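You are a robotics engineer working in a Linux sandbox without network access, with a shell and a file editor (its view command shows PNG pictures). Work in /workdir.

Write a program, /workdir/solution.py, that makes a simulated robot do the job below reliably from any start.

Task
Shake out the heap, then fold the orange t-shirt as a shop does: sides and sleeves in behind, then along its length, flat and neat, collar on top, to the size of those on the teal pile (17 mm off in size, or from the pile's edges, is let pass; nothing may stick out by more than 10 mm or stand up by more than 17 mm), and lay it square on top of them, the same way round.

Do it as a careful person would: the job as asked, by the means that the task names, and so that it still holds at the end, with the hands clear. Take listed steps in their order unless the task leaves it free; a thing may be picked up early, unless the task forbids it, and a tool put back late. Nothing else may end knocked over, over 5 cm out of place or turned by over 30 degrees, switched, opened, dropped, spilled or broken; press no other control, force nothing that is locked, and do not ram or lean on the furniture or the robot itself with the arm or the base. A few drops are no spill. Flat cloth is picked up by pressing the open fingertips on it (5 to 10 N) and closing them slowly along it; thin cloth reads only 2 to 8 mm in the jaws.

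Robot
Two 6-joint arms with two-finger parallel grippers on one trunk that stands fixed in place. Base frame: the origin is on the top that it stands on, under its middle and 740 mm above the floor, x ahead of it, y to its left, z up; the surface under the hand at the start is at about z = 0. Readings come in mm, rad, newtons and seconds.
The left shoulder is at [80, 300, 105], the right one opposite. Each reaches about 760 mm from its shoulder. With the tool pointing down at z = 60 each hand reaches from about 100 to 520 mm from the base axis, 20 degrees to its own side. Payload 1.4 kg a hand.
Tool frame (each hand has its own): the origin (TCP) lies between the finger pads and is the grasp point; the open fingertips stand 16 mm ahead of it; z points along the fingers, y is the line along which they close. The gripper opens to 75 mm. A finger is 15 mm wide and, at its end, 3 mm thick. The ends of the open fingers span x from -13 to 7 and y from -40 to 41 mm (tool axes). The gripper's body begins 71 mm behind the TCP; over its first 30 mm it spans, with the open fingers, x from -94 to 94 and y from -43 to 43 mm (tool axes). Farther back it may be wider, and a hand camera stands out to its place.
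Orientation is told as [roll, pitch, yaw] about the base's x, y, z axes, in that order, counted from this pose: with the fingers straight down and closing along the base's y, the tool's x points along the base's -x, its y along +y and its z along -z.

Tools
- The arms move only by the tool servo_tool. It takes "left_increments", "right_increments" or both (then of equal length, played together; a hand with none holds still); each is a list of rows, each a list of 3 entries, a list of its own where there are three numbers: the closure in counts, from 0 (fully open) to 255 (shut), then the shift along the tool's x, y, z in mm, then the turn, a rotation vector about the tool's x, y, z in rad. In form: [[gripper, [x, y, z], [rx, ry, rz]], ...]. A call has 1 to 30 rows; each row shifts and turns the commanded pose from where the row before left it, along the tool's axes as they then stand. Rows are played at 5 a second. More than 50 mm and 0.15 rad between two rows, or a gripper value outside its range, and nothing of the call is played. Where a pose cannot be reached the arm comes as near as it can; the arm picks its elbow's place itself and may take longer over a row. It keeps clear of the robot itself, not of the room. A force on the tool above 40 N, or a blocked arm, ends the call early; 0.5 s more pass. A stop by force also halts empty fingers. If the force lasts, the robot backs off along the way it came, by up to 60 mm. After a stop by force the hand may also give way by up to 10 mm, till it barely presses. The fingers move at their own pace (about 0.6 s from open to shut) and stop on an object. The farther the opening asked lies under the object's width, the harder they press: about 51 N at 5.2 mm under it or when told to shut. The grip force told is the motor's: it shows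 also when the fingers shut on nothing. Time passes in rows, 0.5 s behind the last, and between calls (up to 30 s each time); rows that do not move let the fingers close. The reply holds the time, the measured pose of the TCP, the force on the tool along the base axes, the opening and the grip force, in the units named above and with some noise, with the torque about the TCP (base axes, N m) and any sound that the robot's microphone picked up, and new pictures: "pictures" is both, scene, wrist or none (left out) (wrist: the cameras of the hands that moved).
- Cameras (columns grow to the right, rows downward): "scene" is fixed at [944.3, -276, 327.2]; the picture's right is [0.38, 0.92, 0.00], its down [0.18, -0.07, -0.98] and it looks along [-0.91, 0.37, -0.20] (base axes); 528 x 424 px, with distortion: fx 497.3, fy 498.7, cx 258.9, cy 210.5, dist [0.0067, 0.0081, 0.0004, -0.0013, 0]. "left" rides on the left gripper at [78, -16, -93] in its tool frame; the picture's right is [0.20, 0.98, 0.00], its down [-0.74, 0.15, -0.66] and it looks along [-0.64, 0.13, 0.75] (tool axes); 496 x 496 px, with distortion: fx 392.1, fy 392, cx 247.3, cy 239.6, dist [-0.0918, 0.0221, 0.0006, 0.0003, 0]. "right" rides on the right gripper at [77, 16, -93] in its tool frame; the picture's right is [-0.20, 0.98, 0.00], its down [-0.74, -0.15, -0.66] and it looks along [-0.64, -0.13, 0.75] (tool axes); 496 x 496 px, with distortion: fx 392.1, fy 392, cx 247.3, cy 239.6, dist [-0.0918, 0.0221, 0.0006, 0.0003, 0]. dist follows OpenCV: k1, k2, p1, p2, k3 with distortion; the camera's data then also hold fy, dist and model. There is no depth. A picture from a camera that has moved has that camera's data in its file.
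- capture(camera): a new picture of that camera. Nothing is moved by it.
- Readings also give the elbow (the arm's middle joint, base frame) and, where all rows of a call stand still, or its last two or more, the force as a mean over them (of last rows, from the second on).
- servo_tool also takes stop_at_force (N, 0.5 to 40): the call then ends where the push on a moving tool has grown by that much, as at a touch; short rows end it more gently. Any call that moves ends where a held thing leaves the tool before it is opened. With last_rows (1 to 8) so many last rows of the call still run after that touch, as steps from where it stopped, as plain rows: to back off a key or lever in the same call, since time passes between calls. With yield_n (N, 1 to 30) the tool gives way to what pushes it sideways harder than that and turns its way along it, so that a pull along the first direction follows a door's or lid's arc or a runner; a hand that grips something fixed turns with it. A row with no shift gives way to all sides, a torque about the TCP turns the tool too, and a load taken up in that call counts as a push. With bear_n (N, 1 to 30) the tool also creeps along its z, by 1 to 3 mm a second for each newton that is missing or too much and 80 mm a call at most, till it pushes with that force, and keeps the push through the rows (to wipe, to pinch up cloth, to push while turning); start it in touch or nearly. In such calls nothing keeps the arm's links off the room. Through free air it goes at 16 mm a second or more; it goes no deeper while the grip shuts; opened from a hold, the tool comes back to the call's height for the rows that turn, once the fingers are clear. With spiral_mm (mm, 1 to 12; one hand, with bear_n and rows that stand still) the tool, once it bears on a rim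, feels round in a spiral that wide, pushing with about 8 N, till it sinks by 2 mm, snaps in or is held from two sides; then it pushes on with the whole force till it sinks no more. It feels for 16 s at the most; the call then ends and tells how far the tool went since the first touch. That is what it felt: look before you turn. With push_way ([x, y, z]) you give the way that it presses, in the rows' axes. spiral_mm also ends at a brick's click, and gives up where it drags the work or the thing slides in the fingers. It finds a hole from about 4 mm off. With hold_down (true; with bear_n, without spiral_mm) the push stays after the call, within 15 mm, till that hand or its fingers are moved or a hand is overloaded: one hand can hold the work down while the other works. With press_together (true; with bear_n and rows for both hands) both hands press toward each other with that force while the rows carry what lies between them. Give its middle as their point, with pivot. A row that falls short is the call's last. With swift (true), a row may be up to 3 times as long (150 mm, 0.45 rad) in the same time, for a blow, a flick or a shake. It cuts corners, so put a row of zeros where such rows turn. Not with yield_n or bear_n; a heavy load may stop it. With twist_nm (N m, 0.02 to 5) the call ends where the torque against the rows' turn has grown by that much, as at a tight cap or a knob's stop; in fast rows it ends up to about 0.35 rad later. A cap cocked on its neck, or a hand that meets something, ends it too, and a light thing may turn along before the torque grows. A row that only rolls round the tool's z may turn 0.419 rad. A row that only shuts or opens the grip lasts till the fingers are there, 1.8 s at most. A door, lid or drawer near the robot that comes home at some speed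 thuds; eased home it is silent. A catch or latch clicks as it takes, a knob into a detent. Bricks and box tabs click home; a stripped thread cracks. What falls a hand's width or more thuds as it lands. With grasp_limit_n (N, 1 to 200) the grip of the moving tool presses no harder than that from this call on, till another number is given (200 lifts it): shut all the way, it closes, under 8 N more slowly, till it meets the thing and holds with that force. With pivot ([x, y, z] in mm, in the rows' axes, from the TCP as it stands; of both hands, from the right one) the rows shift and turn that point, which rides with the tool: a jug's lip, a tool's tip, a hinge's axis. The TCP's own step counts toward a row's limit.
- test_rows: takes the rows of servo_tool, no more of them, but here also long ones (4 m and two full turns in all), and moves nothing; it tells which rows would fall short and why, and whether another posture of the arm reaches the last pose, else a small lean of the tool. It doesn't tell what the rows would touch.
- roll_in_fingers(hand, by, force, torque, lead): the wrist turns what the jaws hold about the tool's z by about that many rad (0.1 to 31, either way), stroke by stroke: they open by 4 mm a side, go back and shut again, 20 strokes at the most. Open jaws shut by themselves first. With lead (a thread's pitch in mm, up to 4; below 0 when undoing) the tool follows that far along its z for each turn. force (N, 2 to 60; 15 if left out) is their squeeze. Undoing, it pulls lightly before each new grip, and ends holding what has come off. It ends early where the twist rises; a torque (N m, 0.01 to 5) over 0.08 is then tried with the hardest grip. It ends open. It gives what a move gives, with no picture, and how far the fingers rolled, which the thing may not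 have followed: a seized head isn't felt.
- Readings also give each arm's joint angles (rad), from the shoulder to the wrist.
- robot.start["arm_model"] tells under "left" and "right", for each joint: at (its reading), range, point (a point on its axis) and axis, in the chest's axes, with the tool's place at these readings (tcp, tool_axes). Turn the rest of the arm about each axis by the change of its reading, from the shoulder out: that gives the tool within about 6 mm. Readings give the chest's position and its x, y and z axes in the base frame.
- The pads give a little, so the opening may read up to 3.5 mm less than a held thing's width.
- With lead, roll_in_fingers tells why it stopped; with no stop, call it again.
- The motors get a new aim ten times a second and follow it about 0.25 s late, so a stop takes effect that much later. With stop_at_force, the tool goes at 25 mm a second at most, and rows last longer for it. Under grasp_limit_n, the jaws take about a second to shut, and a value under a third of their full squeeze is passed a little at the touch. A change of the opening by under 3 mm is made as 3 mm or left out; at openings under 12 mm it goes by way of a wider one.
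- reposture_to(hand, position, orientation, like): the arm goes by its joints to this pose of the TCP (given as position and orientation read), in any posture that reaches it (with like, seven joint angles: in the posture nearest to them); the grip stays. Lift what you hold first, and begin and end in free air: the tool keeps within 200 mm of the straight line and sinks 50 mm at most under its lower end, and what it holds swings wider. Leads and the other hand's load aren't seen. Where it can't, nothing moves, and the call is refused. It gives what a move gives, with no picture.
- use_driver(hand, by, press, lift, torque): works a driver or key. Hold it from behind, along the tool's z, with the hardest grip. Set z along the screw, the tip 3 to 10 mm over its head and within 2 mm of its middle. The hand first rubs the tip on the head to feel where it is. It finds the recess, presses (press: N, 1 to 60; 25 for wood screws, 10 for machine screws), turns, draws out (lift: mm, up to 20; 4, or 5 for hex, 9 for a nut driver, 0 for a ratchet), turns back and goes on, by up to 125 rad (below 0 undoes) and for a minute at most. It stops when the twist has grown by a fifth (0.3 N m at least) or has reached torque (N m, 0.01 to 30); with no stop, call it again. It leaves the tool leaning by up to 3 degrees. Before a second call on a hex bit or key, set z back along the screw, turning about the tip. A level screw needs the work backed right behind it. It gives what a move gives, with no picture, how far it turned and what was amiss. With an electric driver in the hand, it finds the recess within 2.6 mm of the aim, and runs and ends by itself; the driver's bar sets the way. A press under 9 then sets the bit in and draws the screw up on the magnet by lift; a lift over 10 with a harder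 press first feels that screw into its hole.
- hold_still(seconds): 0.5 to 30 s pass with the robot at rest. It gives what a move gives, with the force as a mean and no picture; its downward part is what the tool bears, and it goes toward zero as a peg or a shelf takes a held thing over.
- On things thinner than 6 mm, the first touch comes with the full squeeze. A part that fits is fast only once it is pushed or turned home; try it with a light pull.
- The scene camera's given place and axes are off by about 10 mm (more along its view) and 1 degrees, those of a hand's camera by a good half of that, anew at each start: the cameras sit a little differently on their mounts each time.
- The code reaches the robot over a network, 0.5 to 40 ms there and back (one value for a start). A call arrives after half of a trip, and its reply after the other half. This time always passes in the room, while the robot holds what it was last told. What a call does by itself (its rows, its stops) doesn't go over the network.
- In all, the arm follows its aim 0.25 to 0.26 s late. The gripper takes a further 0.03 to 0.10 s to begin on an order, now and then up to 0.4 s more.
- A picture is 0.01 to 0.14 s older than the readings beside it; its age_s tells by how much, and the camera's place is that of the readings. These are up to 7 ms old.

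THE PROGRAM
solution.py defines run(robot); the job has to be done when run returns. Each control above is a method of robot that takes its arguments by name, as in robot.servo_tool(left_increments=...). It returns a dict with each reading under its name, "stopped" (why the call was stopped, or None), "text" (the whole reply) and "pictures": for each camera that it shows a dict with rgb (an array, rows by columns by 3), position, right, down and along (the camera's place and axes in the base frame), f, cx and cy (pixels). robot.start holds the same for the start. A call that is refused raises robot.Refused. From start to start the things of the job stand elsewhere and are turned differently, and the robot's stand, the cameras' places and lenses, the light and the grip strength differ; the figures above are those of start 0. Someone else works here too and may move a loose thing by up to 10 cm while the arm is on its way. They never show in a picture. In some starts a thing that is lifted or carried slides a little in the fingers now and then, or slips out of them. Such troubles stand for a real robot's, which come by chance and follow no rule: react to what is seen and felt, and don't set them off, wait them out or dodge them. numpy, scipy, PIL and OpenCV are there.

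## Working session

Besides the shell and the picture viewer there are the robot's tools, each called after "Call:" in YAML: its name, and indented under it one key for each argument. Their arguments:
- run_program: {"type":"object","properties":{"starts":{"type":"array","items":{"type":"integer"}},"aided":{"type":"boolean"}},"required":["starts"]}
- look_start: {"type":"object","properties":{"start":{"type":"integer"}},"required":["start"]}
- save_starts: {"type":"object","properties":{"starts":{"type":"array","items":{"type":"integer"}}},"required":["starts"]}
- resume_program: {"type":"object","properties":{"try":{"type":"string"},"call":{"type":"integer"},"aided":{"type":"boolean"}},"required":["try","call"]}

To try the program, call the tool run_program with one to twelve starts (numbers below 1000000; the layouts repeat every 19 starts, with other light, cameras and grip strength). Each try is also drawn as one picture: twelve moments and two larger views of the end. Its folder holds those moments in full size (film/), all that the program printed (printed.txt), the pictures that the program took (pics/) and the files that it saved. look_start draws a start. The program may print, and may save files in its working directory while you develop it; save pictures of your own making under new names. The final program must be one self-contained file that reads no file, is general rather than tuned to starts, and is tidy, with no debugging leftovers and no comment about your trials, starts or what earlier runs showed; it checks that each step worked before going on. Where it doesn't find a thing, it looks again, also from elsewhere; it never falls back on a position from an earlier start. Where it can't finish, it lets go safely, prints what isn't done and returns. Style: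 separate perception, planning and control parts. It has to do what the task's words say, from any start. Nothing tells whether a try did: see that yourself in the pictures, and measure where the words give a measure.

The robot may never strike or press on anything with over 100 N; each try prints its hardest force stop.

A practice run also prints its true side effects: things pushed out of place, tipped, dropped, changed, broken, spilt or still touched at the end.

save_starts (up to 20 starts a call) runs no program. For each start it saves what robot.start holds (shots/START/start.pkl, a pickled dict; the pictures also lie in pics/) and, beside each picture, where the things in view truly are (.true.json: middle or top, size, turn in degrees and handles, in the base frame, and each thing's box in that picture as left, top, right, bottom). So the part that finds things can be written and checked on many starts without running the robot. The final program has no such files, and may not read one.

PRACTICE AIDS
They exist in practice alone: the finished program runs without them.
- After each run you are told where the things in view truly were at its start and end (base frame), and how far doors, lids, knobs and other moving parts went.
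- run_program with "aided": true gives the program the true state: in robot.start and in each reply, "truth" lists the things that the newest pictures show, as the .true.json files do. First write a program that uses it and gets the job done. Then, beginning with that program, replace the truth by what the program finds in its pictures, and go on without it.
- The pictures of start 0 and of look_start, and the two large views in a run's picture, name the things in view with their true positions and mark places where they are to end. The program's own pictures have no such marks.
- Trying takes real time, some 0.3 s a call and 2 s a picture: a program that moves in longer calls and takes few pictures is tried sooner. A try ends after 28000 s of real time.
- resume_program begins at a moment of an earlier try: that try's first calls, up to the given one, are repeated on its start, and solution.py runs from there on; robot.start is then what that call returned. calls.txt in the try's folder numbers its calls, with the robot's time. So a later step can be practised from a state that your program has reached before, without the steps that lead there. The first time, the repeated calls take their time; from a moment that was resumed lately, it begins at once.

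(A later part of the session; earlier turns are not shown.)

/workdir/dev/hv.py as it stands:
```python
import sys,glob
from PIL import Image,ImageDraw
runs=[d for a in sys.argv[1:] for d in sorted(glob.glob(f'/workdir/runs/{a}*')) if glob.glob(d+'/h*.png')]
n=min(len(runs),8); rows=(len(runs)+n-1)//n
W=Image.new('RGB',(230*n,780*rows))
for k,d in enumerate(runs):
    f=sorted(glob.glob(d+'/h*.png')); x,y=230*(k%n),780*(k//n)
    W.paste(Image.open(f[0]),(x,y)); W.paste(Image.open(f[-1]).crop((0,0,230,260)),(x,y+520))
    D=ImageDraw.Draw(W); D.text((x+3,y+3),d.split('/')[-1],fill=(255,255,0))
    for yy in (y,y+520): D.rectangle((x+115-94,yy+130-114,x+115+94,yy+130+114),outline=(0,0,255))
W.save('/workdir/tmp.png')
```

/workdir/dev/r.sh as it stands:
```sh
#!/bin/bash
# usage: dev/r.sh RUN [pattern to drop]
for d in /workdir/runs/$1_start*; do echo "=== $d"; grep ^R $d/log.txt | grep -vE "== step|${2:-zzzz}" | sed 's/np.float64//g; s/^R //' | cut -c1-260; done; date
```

```bash
cd /workdir && dev/r.sh 033 "height|match" | awk '/start16|start18|start3$/{p=1} /start4$|start6$/{p=0} p' | cut -c1-230
```

```text
=== /workdir/runs/033_start16
pile 5 (218,76,1.06) 214x182 [([1.0, -1.0], -0.6), ([-12.0, -11.0], -3.6)]
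shirt 9 (354,-512,1.01) [] 
  shirt own [[435, 168, 2], [435, -165, 2], [89, -251, 3], [89, 254, 3]] neck [1. 1.] top 8.0 open 1.0
  plan ['fold_side', 'run'] 25 ['right']
  sleeve [1. 1.] 0.0 0.93
  pinch 14 [75.0, 3.6]
  plan ['fold_side', 'run'] 11 []
  sleeve [ 0. -2.] 0.04 0.9
  pinch 29 [75.0, 2.4]
shirt 41 (343,-489,0.95) [-1, 1] [(-86, 90), (-94, 88), (-86, 88), (-88, 86), (-84, 86), (-85, 88), (-81, 86)]
  shirt own [[418, 68, 6], [410, -68, 6], [62, 22, 13], [77, -47, 22]] neck [1. 4.] top 35.0 open 0.5
strip (464,-323,0.96) 432x184
slide 41 (464,-323,0.96) -> (364,-248,0.51) {'right': ([-88.0, 52.0], 0.0)}
  plan ['slide', 'slide_to'] 1 []
shirt 48 (181,-355,0.46) [-1, 1] [(-82, 24), (-96, 86), (-86, 88), (-87, 86), (-86, 86), (-85, 86), (-84, 88)]
  shirt own [[427, 67, 6], [419, -67, 6], [70, 20, 13], [87, -49, 22]] neck [9. 0.] top 35.0 open 0.5
strip (378,-262,0.47) 428x184
slide 48 (378,-262,0.47) -> (328,-262,0.32) {'right': ([-131.0, 0.0], 0.0)}
  plan ['slide', 'slide_to'] 0 []
shirt 56 (151,-335,0.37) [-1, 1] [(-84, 88), (-92, 90), (-84, 88), (-86, 86), (-84, 86), (-84, 86), (-81, 88)]
  shirt own [[421, 67, 6], [417, -66, 6], [65, 22, 13], [82, -46, 25]] neck [4. 5.] top 37.0 open 0.5
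strip (349,-260,0.37) 436x184
  plan ['fold_in_half', 'run'] 62 ['right']
  nip 61 True [3.3, 2.1]
packet 69 (472,-215,3.45) 234x208
  packet own [[-61, -72, 6], [-56, 61, 5], [-17, 61, 12], [17, -37, 23]] neck [-111.  -15.] top 49.0 open 0.3
slide 69 (472,-215,3.45) -> (412,-215,6.20) {'right': ([0.0, 0.0], (2.6))}
  plan ['slide', 'slide_to'] 1 []
packet 80 (419,-212,6.02) 238x205
  packet own [[-62, -66, 6], [-60, 59, 5], [-22, 64, 11], [15, -31, 20]] neck [-111.  -14.] top 49.0 open 0.3
pile 85 (218,76,1.06) 215x182 [([1.0, -1.0], -0.5), ([-12.0, -11.0], -3.5)]
packet 89 (420,-213,6.01) 241x206
  packet own [[-61, -66, 6], [-61, 58, 5], [-23, 64, 11], [15, -30, 20]] neck [-111.  -15.] top 49.0 open 0.3
slide 89 (420,-213,6.01) -> (420,-213,5.98) {'right': ([0.0, 0.0], (2.1))}
  plan ['slide', 'slide_to'] 0 []
packet 99 (419,-212,6.01) 238x207
  packet own [[-60, -66, 6], [-61, 59, 5], [-22, 64, 11], [15, -31, 15]] neck [-111.  -17.] top 48.0 open 0.3
  plan ['lay_on_pile', 'run'] 48 []
  scoop 104 True [4.8, 7.2] {'left': (-0.19999999999999996), 'right': (0.20000000000000007)}
FINAL box u -113.0 98.5 v -163.5 96.0 rect [-11. -30.] [203. 258.] 12.1 sides [(-129, 61), (-151, 82), (-162, 96), (-159, 91), (-147, 81), (-112, -4)] ends [(-105, 98), (-110, 80), (-78, 50)]
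  final own [[-66, -86, 46], [-37, -127, 6], [-16, 59, 43], [13, -107, 53]] neck [-106.  -62.] top 66.0 open 0.3
TROUBLE Trouble('the shirt does not lie square') 
=== /workdir/runs/033_start18
calibrated (343,-492,0.96) 0.33
pile 29 (217,95,0.71) 215x177 [([-1.0, 2.0], 0.2), ([-11.0, 1.0], -2.8)]
shirt 33 (343,-491,0.97) [] 
  shirt own [[434, 168, 2], [436, -165, 2], [88, -252, 3], [87, 253, 3]] neck [0. 1.] top 8.0 open 1.0
  plan ['fold_side', 'run'] 21 ['right']
  sleeve [1. 2.] 0.0 0.95
  pinch 38 [75.1, 4.3]
  plan ['fold_side', 'run'] 10 []
  sleeve [-3.  0.] 0.0 0.92
  pinch 53 [75.1, 3.5]
shirt 65 (337,-481,0.94) [-1, 1] [(-86, 88), (-88, 86), (-79, 86), (-81, 84), (-83, 84), (-84, 84), (-83, 82)]
  shirt own [[418, 63, 6], [415, -48, 6], [63, 46, 5], [85, -59, 29]] neck [-0.  1.] top 34.0 open 0.49
strip (459,-315,0.95) 433x182
slide 65 (459,-315,0.95) -> (359,-240,0.50) {'right': ([-88.0, 51.0], 0.0)}
  plan ['slide', 'slide_to'] 1 []
shirt 72 (178,-342,0.44) [-1, 1] [(-86, 36), (-94, 48), (-82, 82), (-84, 82), (-84, 84), (-84, 84), (-83, 82)]
  shirt own [[424, 62, 6], [423, -49, 6], [68, 41, 5], [93, -63, 30]] neck [ 6. -5.] top 34.0 open 0.5
strip (378,-261,0.51) 431x140
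slide 72 (378,-261,0.51) -> (353,-236,0.36) {'right': ([-88.0, 30.0], 0.0)}
  plan ['slide', 'slide_to'] 0 []
shirt 80 (158,-295,0.29) [-1, 1] [(-86, 86), (-98, 86), (-80, 88), (-82, 84), (-82, 86), (-80, 86), (-80, 86)]
  shirt own [[418, 69, 6], [418, -43, 6], [63, 45, 5], [87, -59, 30]] neck [-0. -1.] top 34.0 open 0.5
strip (359,-237,0.32) 433x186
slide 80 (359,-237,0.32) -> (359,-262,0.32) {'right': ([0.0, -53.0], 0.0)}
  plan ['slide', 'slide_to'] 0 []
shirt 88 (148,-309,0.30) [-1, 1] [(-77, 92), (-86, 89), (-80, 86), (-86, 82), (-86, 82), (-85, 84), (-82, 82)]
  shirt own [[424, 63, 6], [424, -48, 6], [76, 48, 5], [93, -59, 30]] neck [11.  6.] top 34.0 open 0.49
strip (356,-244,0.29) 428x178
  plan ['fold_in_half', 'run'] 61 ['right']
  nip 93 True [3.0, 2.4]
packet 101 (473,-211,3.39) 215x196
  packet own [[-81, -68, 6], [-78, 42, 5], [-18, 42, 19], [-5, -28, 9]] neck [-97. -11.] top 46.0 open 0.27
slide 101 (473,-211,3.39) -> (413,-211,6.20) {'right': ([0.0, 0.0], (2.6))}
  plan ['slide', 'slide_to'] 1 []
packet 112 (414,-223,5.87) 221x189
  packet own [[-84, -61, 6], [-82, 47, 5], [-21, 47, 14], [-8, -22, 8]] neck [-93. -14.] top 46.0 open 0.26
pile 117 (217,96,0.71) 215x177 [([-1.0, 2.0], 0.3), ([-11.0, 1.0], -2.7)]
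packet 121 (414,-221,5.88) 220x189
  packet own [[-84, -61, 6], [-82, 46, 5], [-21, 46, 14], [-7, -23, 8]] neck [-93. -14.] top 46.0 open 0.26
  plan ['lay_on_pile', 'run'] 37 ['left']
  scoop 126 True [5.1, 7.0] {'left': (0.4), 'right': (1.1102230246251565e-16)}
FAIL 132 move<slip_out<lay_on_pile None ["left hand out of reach, approached as far as the arm can: row 4 (row 4: the arm would meet the robot's body; short by 7.0 mm and 0.035 rad)"]
FINAL box u -102.5 115.0 v -117.0 99.0 rect [ 6. -9.] [216. 218.] 0.0 sides [(-109, 64), (-117, 99), (-115, 97), (-112, 94), (-106, 94), (-94, 76)] ends [(-99, 115), (-93, 115), (-80, 107)]
  final own [[-69, -84, 48], [-79, 27, 53], [-8, 38, 52], [-5, -31, 53]] neck [-91. -26.] top 77.0 open 0.28
TROUBLE Trouble('the shirt does not lie square') 
=== /workdir/runs/033_start3
pile 5 (252,54,0.76) 213x174 [([0.0, 3.0], -1.4), ([-10.0, 3.0], -3.4)]
shirt 9 (260,-505,0.80) [] 
  shirt own [[435, 167, 2], [432, -166, 2], [85, -249, 3], [89, 257, 3]] neck [-1.  5.] top 10.0 open 1.0
  plan ['fold_side', 'run'] 7 ['right']
  sleeve [-3. 14.] 0.0 0.88
  pinch 14 [75.0, 4.1]
TROUBLE Trouble('the arms cannot reach') 
```

```bash
cd /workdir && ls runs/033_start16/pics | grep png | head -40 | tr '\n' ' '; grep -n "" runs/033_start16/log.txt | sed -n '28,62p' | cut -c1-220; cat dev/sheet.py
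```

```text
000_left.png 000_right.png 000_scene.png 002_right.png 003_right.png 005_right.png 006_right.png 007_right.png 009_right.png 010_right.png 011_right.png 012_right.png 023_right.png 025_right.png 034_right.png 044_right.png 046_right.png 055_right.png 056_right.png 063_right.png 065_right.png 072_right.png 074_left.png 087_right.png 088_right.png 090_left.png 099_right.png 101_right.png 103_left.png 105_right.png 106_right.png 107_right.png 108_right.png 109_right.png 111_right.png 113_left.png 121_right.png 122_right.png 124_left.png 139_right.png 28:  [17] follow<let_go<take_sleeve_over t=62.1 real=180 r aim[ 365.2 -393.6   79. ] off[-0.6 -0.9 -5.3] z[-18 -71 -68] F[ 0.1 -0.3 -0.5] e=1.50 w=33.9 
29:  [18] travel<look_from<look_at     t=66.4 real=184 r aim[ 383.5 -401.5  278.7] off[ 1.3 -0.8 -4.9] z[ 48  10 -87] F[-0.4  0.   0.5] e=1.41 w=75.0 
30:  [19] travel<look_from<look_at     t=67.9 real=187 r aim[ 487.1 -231.3  279.3] off[-2.8 -0.2  2.1] z[ 42  32 -85] F[-2.1 -0.5 -1.3] e=1.02 w=75.0 
31:  [20] travel<pat<press_side        t=70.6 real=189 r aim[ 640.7 -196.2   48. ] off[ 2.2 -0.4  9.5] z[ 54  10 -84] F[2.2 0.2 1.7] e=0.49 w=19.5 
32:  [24] pat<press_side<fold_side     t=92.8 real=297 r aim[ 430.5 -361.6   48. ] off[-1.5 -1.5 -8.2] z[   0    0 -100] F[ 0.7 -2.1  0. ] e=1.29 w=19.5 
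33:R == step 3 folding in a side and its sleeve at call 24 t 93 real 297
34:R   plan ['fold_side', 'run'] 11 []
35:  [25] travel<look_from<take_sleeve_over t=94.7 real=301 r aim[ 217.5 -283.4   57. ] off[2.9 0.1 0.5] z[  -7   -3 -100] F[ 1.4 -0.1  0.8] e=2.19 w=75.0 
36:R   sleeve [ 0. -2.] 0.04 0.9
37:  [26] move<descend<pinch           t=96.1 real=302 r aim[ 216.7 -278.4   16. ] off[ 1.8 -0.2  2.5] z[-20  -9 -97] F[ 0.  -0.9  0. ] e=2.20 w=28.8 
38:  [27] move<pinch<take_sleeve_over  t=96.8 real=306 r aim[ 215.5 -278.2    2. ] off[ 2.2 -0.2  5.8] z[-24 -11 -96] F[ 0.7 -0.7  5.9] e=2.20 w=28.8 
39:  [28] move<pinch<take_sleeve_over  t=97.8 real=312 r aim[ 229.8 -273.    -9.5] off[-10.5  -4.   15.9] z[-24 -11 -97] F[ 0.7 -0.5 11.9] e=2.20 w=28.8 
40:  [29] move<pinch<take_sleeve_over  t=99.7 real=326 r aim[ 235.4 -294.8   -7.1] off[-13.9   3.3  13.4] z[-19  -4 -98] F[-0.1  2.  10.7] e=2.24 w=2.4 
41:R   pinch 29 [75.0, 2.4]
42:  [30] follow<take_sleeve_over<fold_side t=103.5 real=365 r aim[ 421.8 -446.    22. ] off[-0.8  3.9  2.4] z[-28 -16 -95] F[-0.9  1.2  0.1] e=1.26 w=2.1 
43:  [31] let_go<take_sleeve_over<fold_side t=104.6 real=374 r aim[ 421.8 -446.    22. ] off[-0.6  3.2  2.6] z[-28 -17 -95] F[-1.7 -0.1 -0.2] e=1.26 w=34.2 
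44:  [32] follow<let_go<take_sleeve_over t=106.3 real=383 r aim[ 451.6 -446.8   86.8] off[ 2.8  0.9 -5. ] z[-16 -48 -86] F[ 3.2  0.1 -1. ] e=1.21 w=34.2 
45:  [33] travel<look_from<look_at     t=110.9 real=388 r aim[ 333.5 -360.6  279.1] off[ 2.4 -1.7 -0.4] z[ 52   8 -85] F[-0.1 -0.2  1. ] e=1.61 w=75.0 
46:  [34] travel<look_from<look_at     t=112.5 real=391 r aim[ 458.2 -203.8  279.1] off[-2.4 -0.2  0.2] z[ 37  35 -86] F[-1.1  0.2 -1. ] e=1.11 w=75.0 
47:  [35] travel<pat<press_side        t=115.2 real=393 r aim[ 523.8 -110.2   58. ] off[2.  0.3 7.8] z[ 25  11 -96] F[2.1 1.2 1. ] e=0.51 w=20.1 
48:  [39] pat<press_side<fold_side     t=137.1 real=512 r aim[ 442.2 -364.7   58. ] off[-1.1 -0.1 -7.3] z[   2    0 -100] F[-1.8 -0.5 -1.6] e=1.20 w=20.1 
49:R == step 4 folding the shirt along its length at call 39 t 137 real 512
50:  [40] travel<look_from<look_at     t=140.3 real=521 r aim[ 349.4 -383.8  278.8] off[ 2.7  0.3 -1.2] z[ 51   7 -86] F[0.9 0.6 1. ] e=1.54 w=75.0 
51:  [41] travel<look_from<look_at     t=141.9 real=524 r aim[ 470.3 -223.9  279.1] off[-3.4  0.8 -0.6] z[ 40  33 -86] F[-1.7  0.2 -1. ] e=1.10 w=75.0 
52:   match (345,-491,0.96) 0.91 0.84
53:R shirt 41 (343,-489,0.95) [-1, 1] [(-86, 90), (-94, 88), (-86, 88), (-88, 86), (-84, 86), (-85, 88), (-81, 86)]
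54:R   shirt own [[418, 68, 6], [410, -68, 6], [62, 22, 13], [77, -47, 22]] neck [1. 4.] top 35.0 open 0.5
55:R strip (464,-323,0.96) 432x184
56:R slide 41 (464,-323,0.96) -> (364,-248,0.51) {'right': ([-88.0, 52.0], 0.0)}
57:R   plan ['slide', 'slide_to'] 1 []
58:  [42] travel<begin<slide           t=174.0 real=783 r aim[ 370.7 -365.5   78. ] off[2.5 2.3 3.6] z[   2   -1 -100] F[0.1 0.2 0.7] e=1.54 w=69.9 
59:  [43] move<descend<slide           t=175.4 real=785 r aim[ 370.7 -365.5   33. ] off[2.4 0.8 3.1] z[   0    0 -100] F[0.7 0.9 1.1] e=1.65 w=69.9 
60:  [44] move<slide<slide_to          t=176.1 real=786 r aim[ 369. -366.   16.] off[3.1 1.2 3.4] z[   0    0 -100] F[0.5 0.2 0.9] e=1.70 w=69.9 
61:  [45] move<slide<slide_to          t=179.7 real=805 r aim[ 257.  -252.1   -0.1] off[15.9 -3.6  7.6] z[   4   -3 -100] F[ 2.4 -1.6  9. ] e=2.30 w=69.9 
62:  [46] follow<rise<slide            t=180.8 real=813 r aim[ 272.9 -255.7   82.4] off[ 0.3 -2.5 -3.5] z[  -2   -4 -100] F[-1.4  0.9 -0.9] e=2.03 w=69.9 
import sys,glob,os
from PIL import Image,ImageDraw
def sheet(files,out='/workdir/tmp.png',cols=4,w=400):
    ims=[Image.open(f).convert('RGB') for f in files]
    ims=[i.resize((w,int(i.height*w/i.width)),Image.LANCZOS) for i in ims]
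    h=max(i.height for i in ims);rows=(len(ims)+cols-1)//cols
    W=Image.new('RGB',(w*min(cols,len(ims)),h*rows))
    for k,(i,f) in enumerate(zip(ims,files)):
        ImageDraw.Draw(i).text((3,3),os.path.basename(f)[:-4],fill=(255,255,0))
        W.paste(i,((k%cols)*w,(k//cols)*h))
    W.save(out)
if __name__=='__main__':
    sheet(sys.argv[3:],cols=int(sys.argv[1]),w=int(sys.argv[2]))
```

```bash
cd /workdir && P=runs/033_start16/pics; Q=runs/033_start18/pics; ls $Q | grep png | tr '\n' ' '; python3 dev/sheet.py 4 480 $P/023_right.png $P/034_right.png $P/044_right.png $P/055_right.png $(ls $Q/*_right.png | sed -n '26,33p')
```

```text
000_left.png 000_right.png 000_scene.png 002_left.png 002_right.png 003_left.png 003_right.png 005_left.png 005_right.png 007_left.png 010_right.png 012_right.png 014_right.png 015_right.png 016_right.png 018_right.png 019_right.png 020_right.png 022_right.png 023_right.png 026_left.png 027_left.png 028_left.png 030_left.png 031_left.png 034_right.png 036_right.png 037_right.png 038_right.png 039_right.png 041_right.png 042_right.png 043_right.png 044_right.png 054_right.png 056_right.png 064_right.png 073_right.png 075_right.png 083_right.png 084_right.png 091_right.png 092_right.png 099_right.png 101_left.png 109_right.png 110_right.png 122_right.png 123_right.png 125_left.png 134_right.png 135_right.png 138_left.png 140_right.png 141_right.png 142_right.png 143_right.png 144_right.png 145_right.png 147_left.png 162_right.png 163_right.png 164_right.png 165_right.png 173_right.png 174_right.png 175_right.png 176_right.png 184_right.png 185_right.png 186_right.png 187_right.png 195_right.png 196_right.png 197_right.png 198_right.png 
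```

View /workdir/tmp.png

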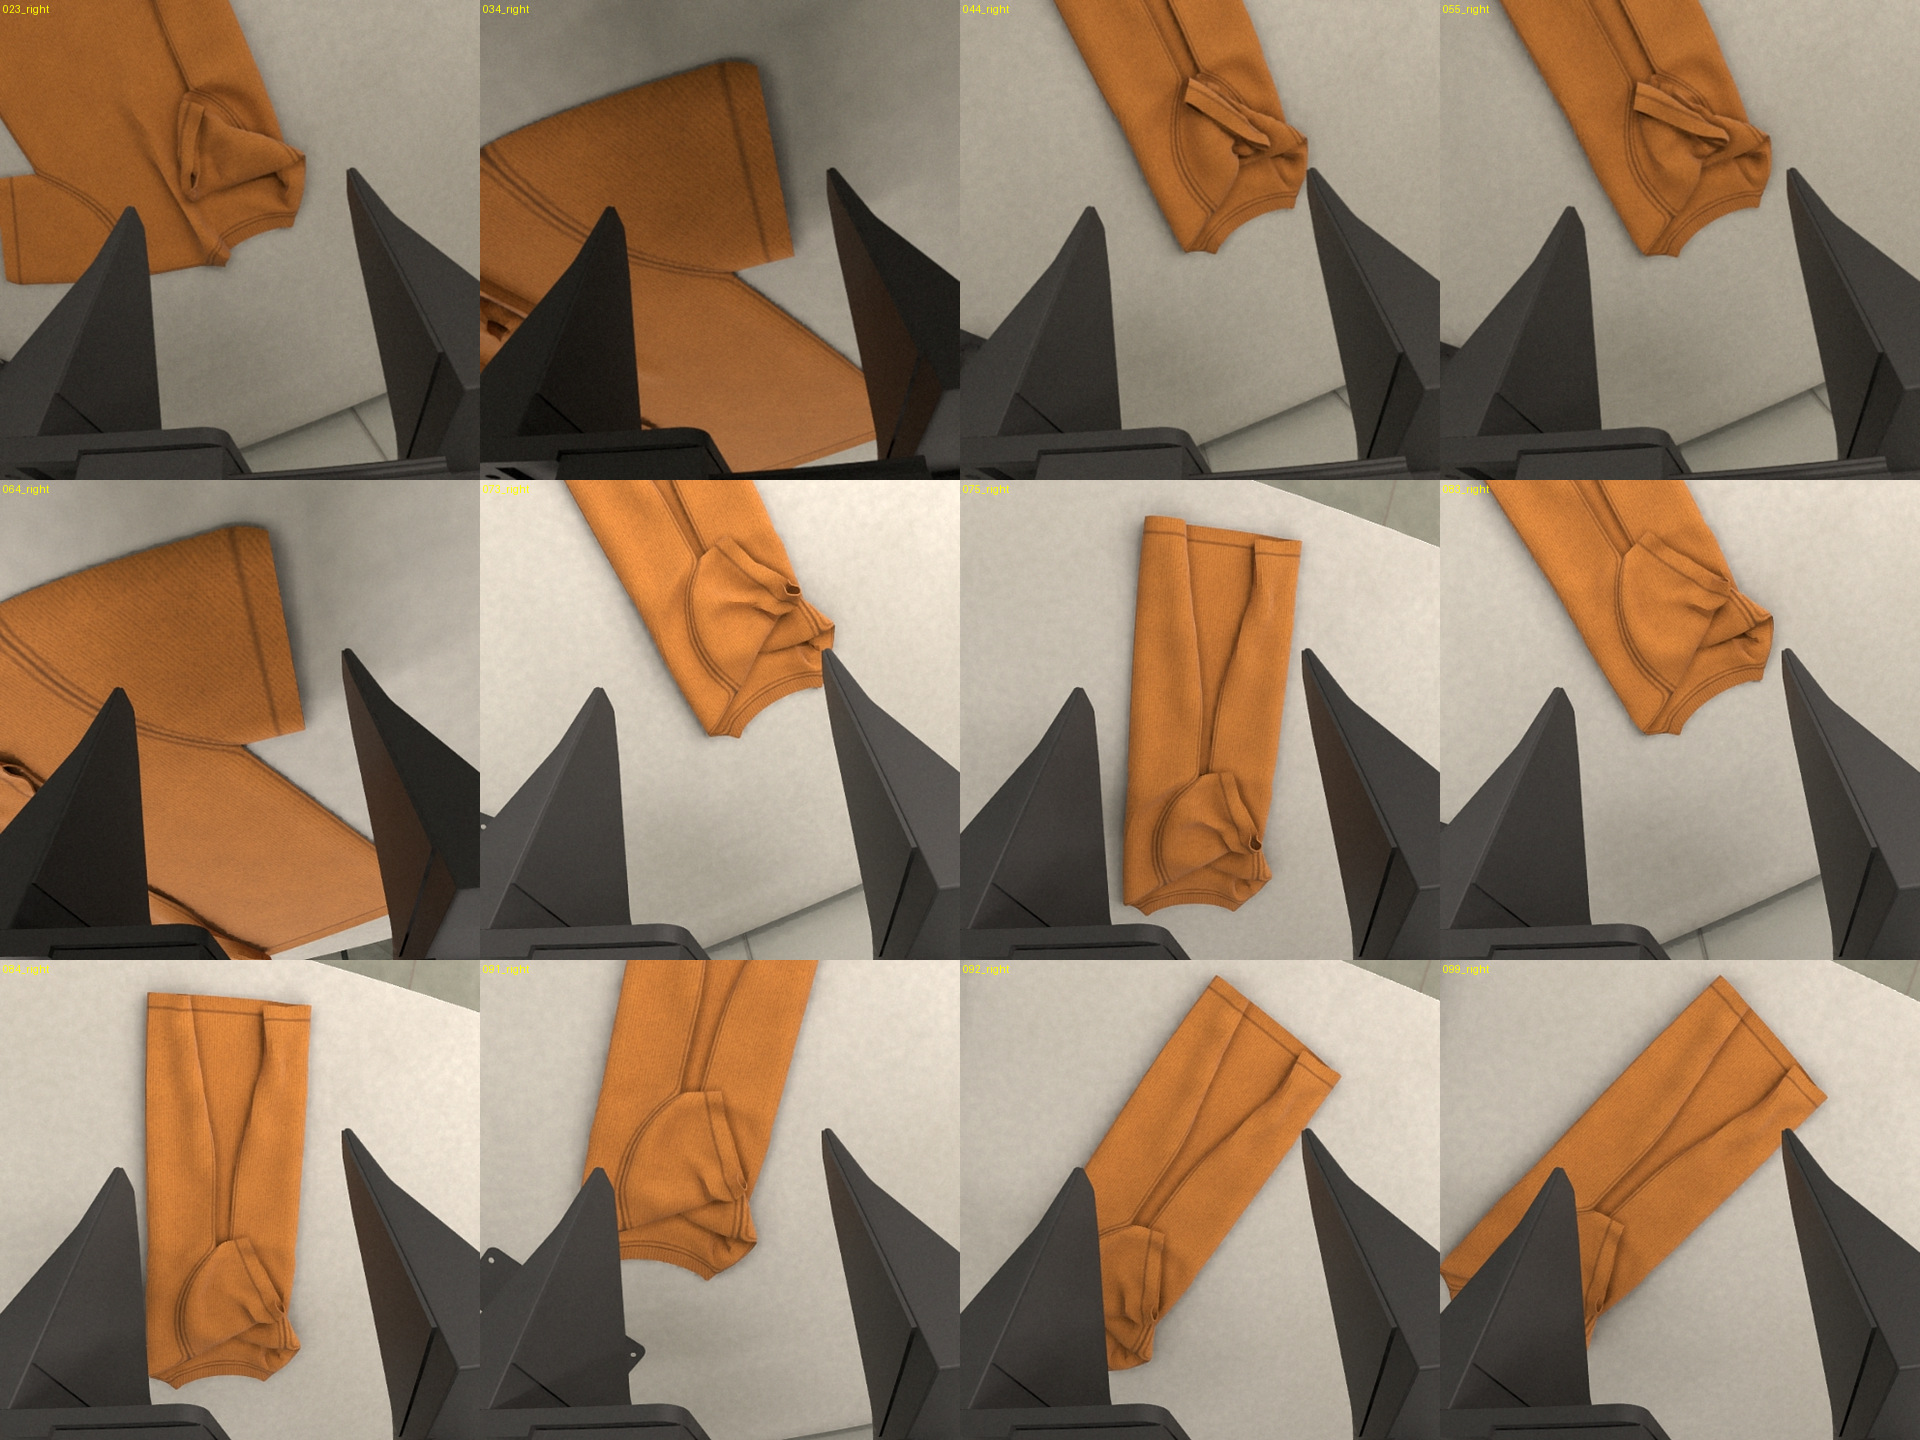

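```bash
cd /workdir && for s in 7 9 4 15 16 18 3; do echo "== $s"; grep -E "R shirt.*\[\] |pinch<take|<take_sleeve_over<fold_side|follow<let_go|R   plan \['fold_side" runs/033_start$s/log.txt | grep -v "let_go<take_sleeve_over<fold" | cut -c1-200 | sed 's/t=[0-9.]* real=[0-9]*//'; done
```

```text
== 7
R shirt 37 (75,35,-0.09) [] 
R   plan ['fold_side', 'run'] 11 ['left']
  [41] move<pinch<take_sleeve_over   l aim[ 163.1 -204.6    2. ] off[-1.8 -0.5  4.4] z[-41 -22 -88] F[-2.7  3.8  1.1] e=0.98 w=29.2 
  [42] move<pinch<take_sleeve_over   l aim[ 169.1 -185.7  -34.4] off[ -7.  -17.9  37.3] z[-41 -22 -89] F[ 1.5 -2.2  7.8] e=0.99 w=29.2 
  [43] move<pinch<take_sleeve_over   l aim[ 158.2 -165.2  -30.3] off[ -2.5 -27.5  33.9] z[-32 -20 -93] F[ 1.  -2.3  7.3] e=1.14 w=3.9 
  [44] follow<take_sleeve_over<fold_side  l aim[162.7  53.1  14. ] off[ 2.  -2.   2.7] z[-60 -29 -74] F[ 0.5 -1.1  1. ] e=1.91 w=3.5 
  [46] follow<let_go<take_sleeve_over  l aim[181.1  76.8  79. ] off[-3.3  0.7 -3.7] z[-62 -29 -73] F[ 0.7 -1.4 -0.7] e=1.80 w=34.7 
R   plan ['fold_side', 'run'] 15 []
  [58] move<pinch<take_sleeve_over   l aim[201.6 256.9   2. ] off[-0.8  2.2  6.3] z[-31  24 -92] F[ 0.8 -0.1  4.6] e=2.23 w=28.9 
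  [59] move<pinch<take_sleeve_over   l aim[214.8 247.7 -11.7] off[-13.1  10.2  18.3] z[-30  24 -92] F[-0.6  0.  11.1] e=2.22 w=28.9 
  [60] move<pinch<take_sleeve_over   l aim[202.9 228.3 -14.5] off[-11.7  19.4  21.8] z[-34  31 -89] F[ 0.9  2.6 10. ] e=2.20 w=2.0 
  [61] follow<take_sleeve_over<fold_side  l aim[154.8  -7.9  22. ] off[0.3 3.  1.1] z[-52  20 -83] F[-1.1  1.7  0.1] e=1.51 w=2.0 
  [63] follow<let_go<take_sleeve_over  l aim[168.4 -34.5  86.8] off[ 0.1 -0.2 -4. ] z[-60  -9 -79] F[ 0.7 -2.  -0.1] e=1.49 w=33.9 
== 9
R shirt 37 (76,22,-0.08) [] 
R   plan ['fold_side', 'run'] 11 ['left']
  [41] move<pinch<take_sleeve_over   l aim[ 167.1 -214.8    2. ] off[ 0.5 -1.9  6.2] z[-35 -20 -91] F[-1.   0.6  0.2] e=0.74 w=29.2 
  [42] move<pinch<take_sleeve_over   l aim[ 174.1 -199.6  -33.5] off[ -5.6 -16.5  37. ] z[-35 -19 -92] F[ 0.  -0.3  7.1] e=0.72 w=29.2 
  [43] move<pinch<take_sleeve_over   l aim[ 162.8 -179.6  -30. ] off[  0.6 -27.9  33. ] z[-29 -21 -93] F[ 0.4 -2.1  6.9] e=0.98 w=3.0 
  [44] follow<take_sleeve_over<fold_side  l aim[167.2  41.3  14. ] off[ 1.2 -1.   4.3] z[-59 -31 -75] F[1.  0.  0.4] e=1.82 w=1.8 
  [46] follow<let_go<take_sleeve_over  l aim[185.2  65.3  79. ] off[-2.7 -1.7 -6.2] z[-60 -32 -73] F[-0.8  0.5 -0.8] e=1.71 w=33.8 
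R   plan ['fold_side', 'run'] 9 []
  [58] move<pinch<take_sleeve_over   l aim[198.  245.6   2. ] off[ 2.6 -0.6  7.1] z[-25  18 -95] F[ 0.8 -0.8  6.1] e=2.19 w=29.2 
  [59] move<pinch<take_sleeve_over   l aim[212.7 236.3 -10.7] off[-10.7   7.1  18.5] z[-24  18 -95] F[ 1.4 -1.1 11.8] e=2.19 w=29.2 
  [60] move<pinch<take_sleeve_over   l aim[200.4 216.9 -12.5] off[-7.6 18.8 20.7] z[-25  25 -94] F[ 1.8  1.8 11.5] e=2.18 w=3.7 
  [61] follow<take_sleeve_over<fold_side  l aim[160.8 -17.8  22. ] off[1.4 2.7 2.7] z[-40  15 -90] F[-1.6  1.4 -0.1] e=1.49 w=2.2 
  [63] follow<let_go<take_sleeve_over  l aim[174.7 -44.1  86.6] off[ 0.9 -1.  -3.5] z[-46 -12 -88] F[ 1.5 -1.6  1. ] e=1.45 w=34.1 
== 4
R shirt 10 (88,-33,0.01) [] 
R   plan ['fold_side', 'run'] 10 ['right']
  [13] move<pinch<take_sleeve_over   r aim[ 200.  -267.7    2. ] off[-2.5  2.1  6.3] z[-25 -16 -95] F[0.3 1.8 6. ] e=2.23 w=29.3 
  [14] move<pinch<take_sleeve_over   r aim[ 215.  -259.4  -10.4] off[-16.3  -5.   17.2] z[-26 -15 -95] F[ 0.4  1.4 11.5] e=2.22 w=29.0 
  [15] move<pinch<take_sleeve_over   r aim[ 204.7 -238.9  -12.8] off[-12.  -17.2  20. ] z[-28 -23 -93] F[ 0.9 -2.1 12.1] e=2.19 w=3.5 
  [16] follow<take_sleeve_over<fold_side  r aim[175.1  -8.6  14. ] off[ 0.3 -1.9  2.6] z[-44 -14 -89] F[-1.  -0.7  0. ] e=1.55 w=3.5 
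  [18] follow<let_go<take_sleeve_over  r aim[190.7  16.7  78.6] off[-0.4  1.5 -3.4] z[-47  13 -87] F[ 1.1  0.2 -0.8] e=1.52 w=34.5 
R   plan ['fold_side', 'run'] 9 []
  [30] move<pinch<take_sleeve_over   r aim[185.7 191.    2. ] off[0.  1.2 4.3] z[-17  12 -98] F[1.4 2.3 2.6] e=0.84 w=29.0 
  [31] move<pinch<take_sleeve_over   r aim[190.3 176.9 -27.8] off[-4.1 14.3 31.9] z[-16  11 -98] F[-1.1 -2.2  5.5] e=0.85 w=29.0 
  [32] move<pinch<take_sleeve_over   r aim[177.3 158.4 -24.5] off[ 3.3 26.5 27.8] z[ -9  11 -99] F[1.3 1.6 6.6] e=1.01 w=3.2 
  [33] follow<take_sleeve_over<fold_side  r aim[175.4 -69.9  22. ] off[2.2 2.4 2.9] z[-43  47 -77] F[-0.5  0.   0.4] e=2.07 w=2.9 
  [35] follow<let_go<take_sleeve_over  r aim[192.1 -94.8  87. ] off[-3.7  0.2 -2.8] z[-45  47 -76] F[ 0.5  0.2 -1.3] e=1.92 w=33.9 
== 15
R shirt 37 (85,-58,0.07) [] 
R   plan ['fold_side', 'run'] 11 ['right']
  [40] move<pinch<take_sleeve_over   r aim[ 208.8 -279.9    2. ] off[-1.1 -1.4  5.5] z[-25 -18 -95] F[-0.7 -0.1  4.8] e=2.26 w=29.2 
  [41] move<pinch<take_sleeve_over   r aim[ 220.4 -272.2   -9.4] off[-11.5  -7.9  15.6] z[-25 -18 -95] F[ 0.  -0.5  9.6] e=2.26 w=29.2 
  [42] move<pinch<take_sleeve_over   r aim[ 210.6 -251.8  -13.3] off[-10.9 -18.9  20.1] z[-31 -28 -91] F[ 1.  -2.1 10.9] e=2.22 w=5.1 
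  [43] follow<take_sleeve_over<fold_side  r aim[169.3 -24.7  14. ] off[ 0.7 -2.7  2.3] z[-50 -22 -84] F[ 0.  -1.3  1.2] e=1.58 w=2.7 
  [45] follow<let_go<take_sleeve_over  r aim[183.5   1.8  78.9] off[-0.4 -0.1 -2.9] z[-53   5 -85] F[2.2 1.3 0.2] e=1.56 w=33.5 
R   plan ['fold_side', 'run'] 5 []
  [57] move<pinch<take_sleeve_over   r aim[173.7 176.2   2. ] off[-1.2  1.3  6.8] z[-20  12 -97] F[-1.  -0.3  0.4] e=1.07 w=28.9 
  [58] move<pinch<take_sleeve_over   r aim[177.9 158.5 -27.5] off[-4.7 13.8 28.7] z[-20  10 -98] F[-0.3 -0.9  6.5] e=1.08 w=28.9 
  [59] move<pinch<take_sleeve_over   r aim[165.6 139.5 -23.6] off[ 1.8 25.5 24.9] z[ -8   8 -99] F[1.9 1.9 6.1] e=1.19 w=3.9 
  [60] follow<take_sleeve_over<fold_side  r aim[172.4 -85.3  22. ] off[ 0.5 -0.2  2.4] z[-44  45 -78] F[0.4 0.4 0.5] e=2.16 w=3.5 
  [62] follow<let_go<take_sleeve_over  r aim[ 190.4 -109.3   87. ] off[-3.5 -0.8 -1.4] z[-46  46 -76] F[-0.3 -0.3 -0.9] e=1.99 w=33.5 
== 16
R shirt 9 (354,-512,1.01) [] 
R   plan ['fold_side', 'run'] 25 ['right']
  [12] move<pinch<take_sleeve_over   r aim[ 606.  -544.     2.1] off[ 5.2  1.2 12.7] z[ 12 -65 -75] F[1.9 0.4 3.2] e=0.55 w=28.8 
  [13] move<pinch<take_sleeve_over   r aim[ 590.9 -529.   -48.9] off[ 20.1 -10.1  54.5] z[ 13 -60 -79] F[0.8 0.4 8.9] e=0.55 w=28.5 
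  [14] move<pinch<take_sleeve_over   r aim[ 570.1 -528.7  -43.6] off[ 26.5 -11.9  48.1] z[  8 -56 -83] F[3.4 0.5 7.7] e=0.52 w=3.6 
  [15] follow<take_sleeve_over<fold_side  r aim[ 377.8 -420.8   14. ] off[ 1.5 -0.6  0.1] z[-19 -70 -69] F[0.6 0.5 0.8] e=1.54 w=1.8 
  [17] follow<let_go<take_sleeve_over  r aim[ 365.2 -393.6   79. ] off[-0.6 -0.9 -5.3] z[-18 -71 -68] F[ 0.1 -0.3 -0.5] e=1.50 w=33.9 
R   plan ['fold_side', 'run'] 11 []
  [27] move<pinch<take_sleeve_over   r aim[ 215.5 -278.2    2. ] off[ 2.2 -0.2  5.8] z[-24 -11 -96] F[ 0.7 -0.7  5.9] e=2.20 w=28.8 
  [28] move<pinch<take_sleeve_over   r aim[ 229.8 -273.    -9.5] off[-10.5  -4.   15.9] z[-24 -11 -97] F[ 0.7 -0.5 11.9] e=2.20 w=28.8 
  [29] move<pinch<take_sleeve_over   r aim[ 235.4 -294.8   -7.1] off[-13.9   3.3  13.4] z[-19  -4 -98] F[-0.1  2.  10.7] e=2.24 w=2.4 
  [30] follow<take_sleeve_over<fold_side  r aim[ 421.8 -446.    22. ] off[-0.8  3.9  2.4] z[-28 -16 -95] F[-0.9  1.2  0.1] e=1.26 w=2.1 
  [32] follow<let_go<take_sleeve_over  r aim[ 451.6 -446.8   86.8] off[ 2.8  0.9 -5. ] z[-16 -48 -86] F[ 3.2  0.1 -1. ] e=1.21 w=34.2 
== 18
R shirt 33 (343,-491,0.97) [] 
R   plan ['fold_side', 'run'] 21 ['right']
  [36] move<pinch<take_sleeve_over   r aim[ 593.9 -532.2    1.9] off[2.5 0.2 8.4] z[  6 -62 -78] F[-4.4  0.8  1.1] e=0.56 w=29.2 
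  [37] move<pinch<take_sleeve_over   r aim[ 580.6 -516.8  -45.9] off[ 15.5 -13.6  50.5] z[  6 -60 -80] F[0.  0.9 8.3] e=0.56 w=29.2 
  [38] move<pinch<take_sleeve_over   r aim[ 558.7 -515.5  -38.6] off[ 23.1 -14.4  41.4] z[  6 -42 -91] F[ 2.8 -0.4  6.9] e=0.55 w=4.3 
  [39] follow<take_sleeve_over<fold_side  r aim[ 369.  -402.2   14. ] off[0.6 0.2 1.6] z[ -8 -68 -73] F[-0.4  0.4  0.5] e=1.73 w=4.1 
  [41] follow<let_go<take_sleeve_over  r aim[ 357.5 -374.5   79. ] off[-2.6 -1.7 -3.7] z[ -8 -69 -72] F[-0.1 -0.4 -1.3] e=1.65 w=34.0 
R   plan ['fold_side', 'run'] 10 []
  [51] move<pinch<take_sleeve_over   r aim[ 213.8 -266.3    2. ] off[0.2 2.9 5.2] z[-25 -10 -96] F[0.2 0.2 5.1] e=2.19 w=29.2 
  [52] move<pinch<take_sleeve_over   r aim[ 227.5 -260.3   -9.5] off[-11.4  -2.8  15.5] z[-25  -9 -96] F[-0.4  0.8 11.6] e=2.19 w=29.2 
  [53] move<pinch<take_sleeve_over   r aim[ 233.3 -282.2   -7.9] off[-15.1   3.6  13.9] z[-23  -4 -97] F[-0.5  3.8 10.3] e=2.22 w=3.5 
  [54] follow<take_sleeve_over<fold_side  r aim[ 420.4 -438.3   22. ] off[-2.2  2.7  0.6] z[-30 -18 -94] F[-0.4  0.5  1.2] e=1.28 w=3.0 
  [56] follow<let_go<take_sleeve_over  r aim[ 450.2 -439.9   86.7] off[ 1.  -1.3 -5.8] z[-17 -49 -86] F[3.8 0.  0.1] e=1.24 w=34.0 
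== 3
R shirt 9 (260,-505,0.80) [] 
R   plan ['fold_side', 'run'] 7 ['right']
  [12] move<pinch<take_sleeve_over   r aim[ 488.5 -579.8    2. ] off[ 2.5 -0.   6.6] z[ -2 -21 -98] F[ 2.7 -0.7  2.7] e=0.68 w=29.2 
  [13] move<pinch<take_sleeve_over   r aim[ 483.1 -567.7  -28.6] off[  7.6 -10.5  34.8] z[ -2 -19 -98] F[-1.8  1.1  7.3] e=0.68 w=29.3 
  [14] move<pinch<take_sleeve_over   r aim[ 461.8 -566.2  -24.5] off[19.3 -9.5 29. ] z[   4   -6 -100] F[1.2 1.8 8.6] e=0.79 w=4.1 
  [15] follow<take_sleeve_over<fold_side  r aim[ 306.  -422.9   14. ] off[3.3 1.  2.7] z[ 12 -62 -78] F[-0.3  0.1  0.8] e=2.16 w=4.0 
  [17] follow<let_go<take_sleeve_over  r aim[ 299.1 -393.6   79. ] off[-1.  -1.3 -4.9] z[ 11 -63 -77] F[-1.  -1.8 -0.5] e=2.03 w=34.0 
```

```bash
cd /workdir && python3 dev/hv.py 033; grep -h "R   height" runs/033_start{7,9,14,15,11,4}/log.txt | cut -c1-200
```

```text
R   height 122 15316 [52.5 73.5 87.  90.  90. ] [[19, -105, 90], [36, -74, 90], [40, -50, 88]] true [89.0]
R   height 130 17616 [52.5 70.5 76.5 78.  78. ] [[12, -74, 78], [28, -56, 78], [-44, 68, 76]] true [77.0]
R   height 138 17525 [52.5 67.5 75.  78.  78. ] [[16, -63, 78], [31, -44, 76], [36, -78, 76]] true [76.0]
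R   height 146 16406 [51.  66.  72.  73.5 73.5] [[13, -84, 74], [22, -62, 74], [37, -82, 74]] true [74.0]
R   height 124 17546 [45.  75.  88.5 91.5 91.5] [[16, -56, 92], [30, -76, 92], [37, -44, 90]] true [90.0]
R   height 132 17842 [46.5 67.5 76.5 76.5 76.5] [[-56, 45, 76], [-40, 63, 76], [-22, 46, 76]] true [78.0]
R   height 140 18650 [46.5 67.5 73.5 76.5 78. ] [[-42, 60, 78], [-22, 48, 76], [-74, 54, 75]] true [77.0]
R   height 148 17988 [46.5 64.5 73.5 78.  78. ] [[-44, 54, 78], [-20, 50, 76], [-70, 54, 74]] true [76.0]
R   height 117 17594 [51.  67.5 85.5 94.5 94.5] [[44, -70, 94], [54, -93, 94], [68, -74, 94]] true [96.0]
R   height 125 16856 [52.5 66.  75.  76.5 76.5] [[-17, -33, 76], [0, -52, 76], [0, 48, 76]] true [77.0]
R   height 133 17971 [52.5 64.5 73.5 76.5 76.5] [[-5, 51, 76], [19, 44, 76], [7, 72, 75]] true [75.0]
R   height 141 18609 [54.  64.5 72.  75.  75. ] [[1, 57, 75], [24, 48, 75], [-104, 74, 74]] true [74.0]
R   height 123 17732 [51.  72.  85.5 87.  87. ] [[25, -51, 87], [40, -70, 87], [36, -98, 86]] true [87.0]
R   height 131 17427 [49.5 69.  75.  78.  78. ] [[-40, 56, 78], [-22, 39, 78], [24, 62, 76]] true [78.0]
R   height 139 19006 [49.5 64.5 72.  73.5 73.5] [[-58, -66, 74], [-47, -44, 74], [-34, -64, 74]] true [74.0]
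R   height 147 15487 [48.  63.  70.5 73.5 78. ] [[-100, 24, 78], [-16, -51, 74], [7, -62, 74]] true [73.0]
R   height 136 19525 [46.5 69.  78.  81.  81. ] [[25, -90, 81], [-14, -39, 80], [10, -38, 80]] true [83.0]
R   height 144 19724 [48. 66. 72. 75. 75.] [[-11, -42, 75], [13, -40, 75], [-2, -64, 74]] true [75.0]
R   height 152 16105 [45.  66.  72.  73.5 73.5] [[-29, -68, 74], [-8, -56, 74], [37, -46, 74]] true [75.0]
R   height 160 15361 [43.5 64.5 69.  69.  78. ] [[-96, 2, 78], [-20, 28, 69], [1, 40, 69]] true [72.0]
R   height 96 17039 [48.  69.  87.  91.5 91.5] [[24, -75, 92], [40, -93, 92], [36, -54, 90]] true [92.0]
R   height 104 17951 [46.5 67.5 78.  79.5 97.5] [[-83, -48, 98], [-10, 81, 80], [12, 93, 80]] true [82.0]
R   height 112 18447 [48.  66.  76.5 78.  78. ] [[2, -39, 78], [22, -54, 78], [25, -30, 78]] true [77.0]
R   height 120 18773 [48.  63.  76.5 78.  97.5] [[-74, -51, 98], [22, -63, 78], [-24, -105, 76]] true [78.0]
```

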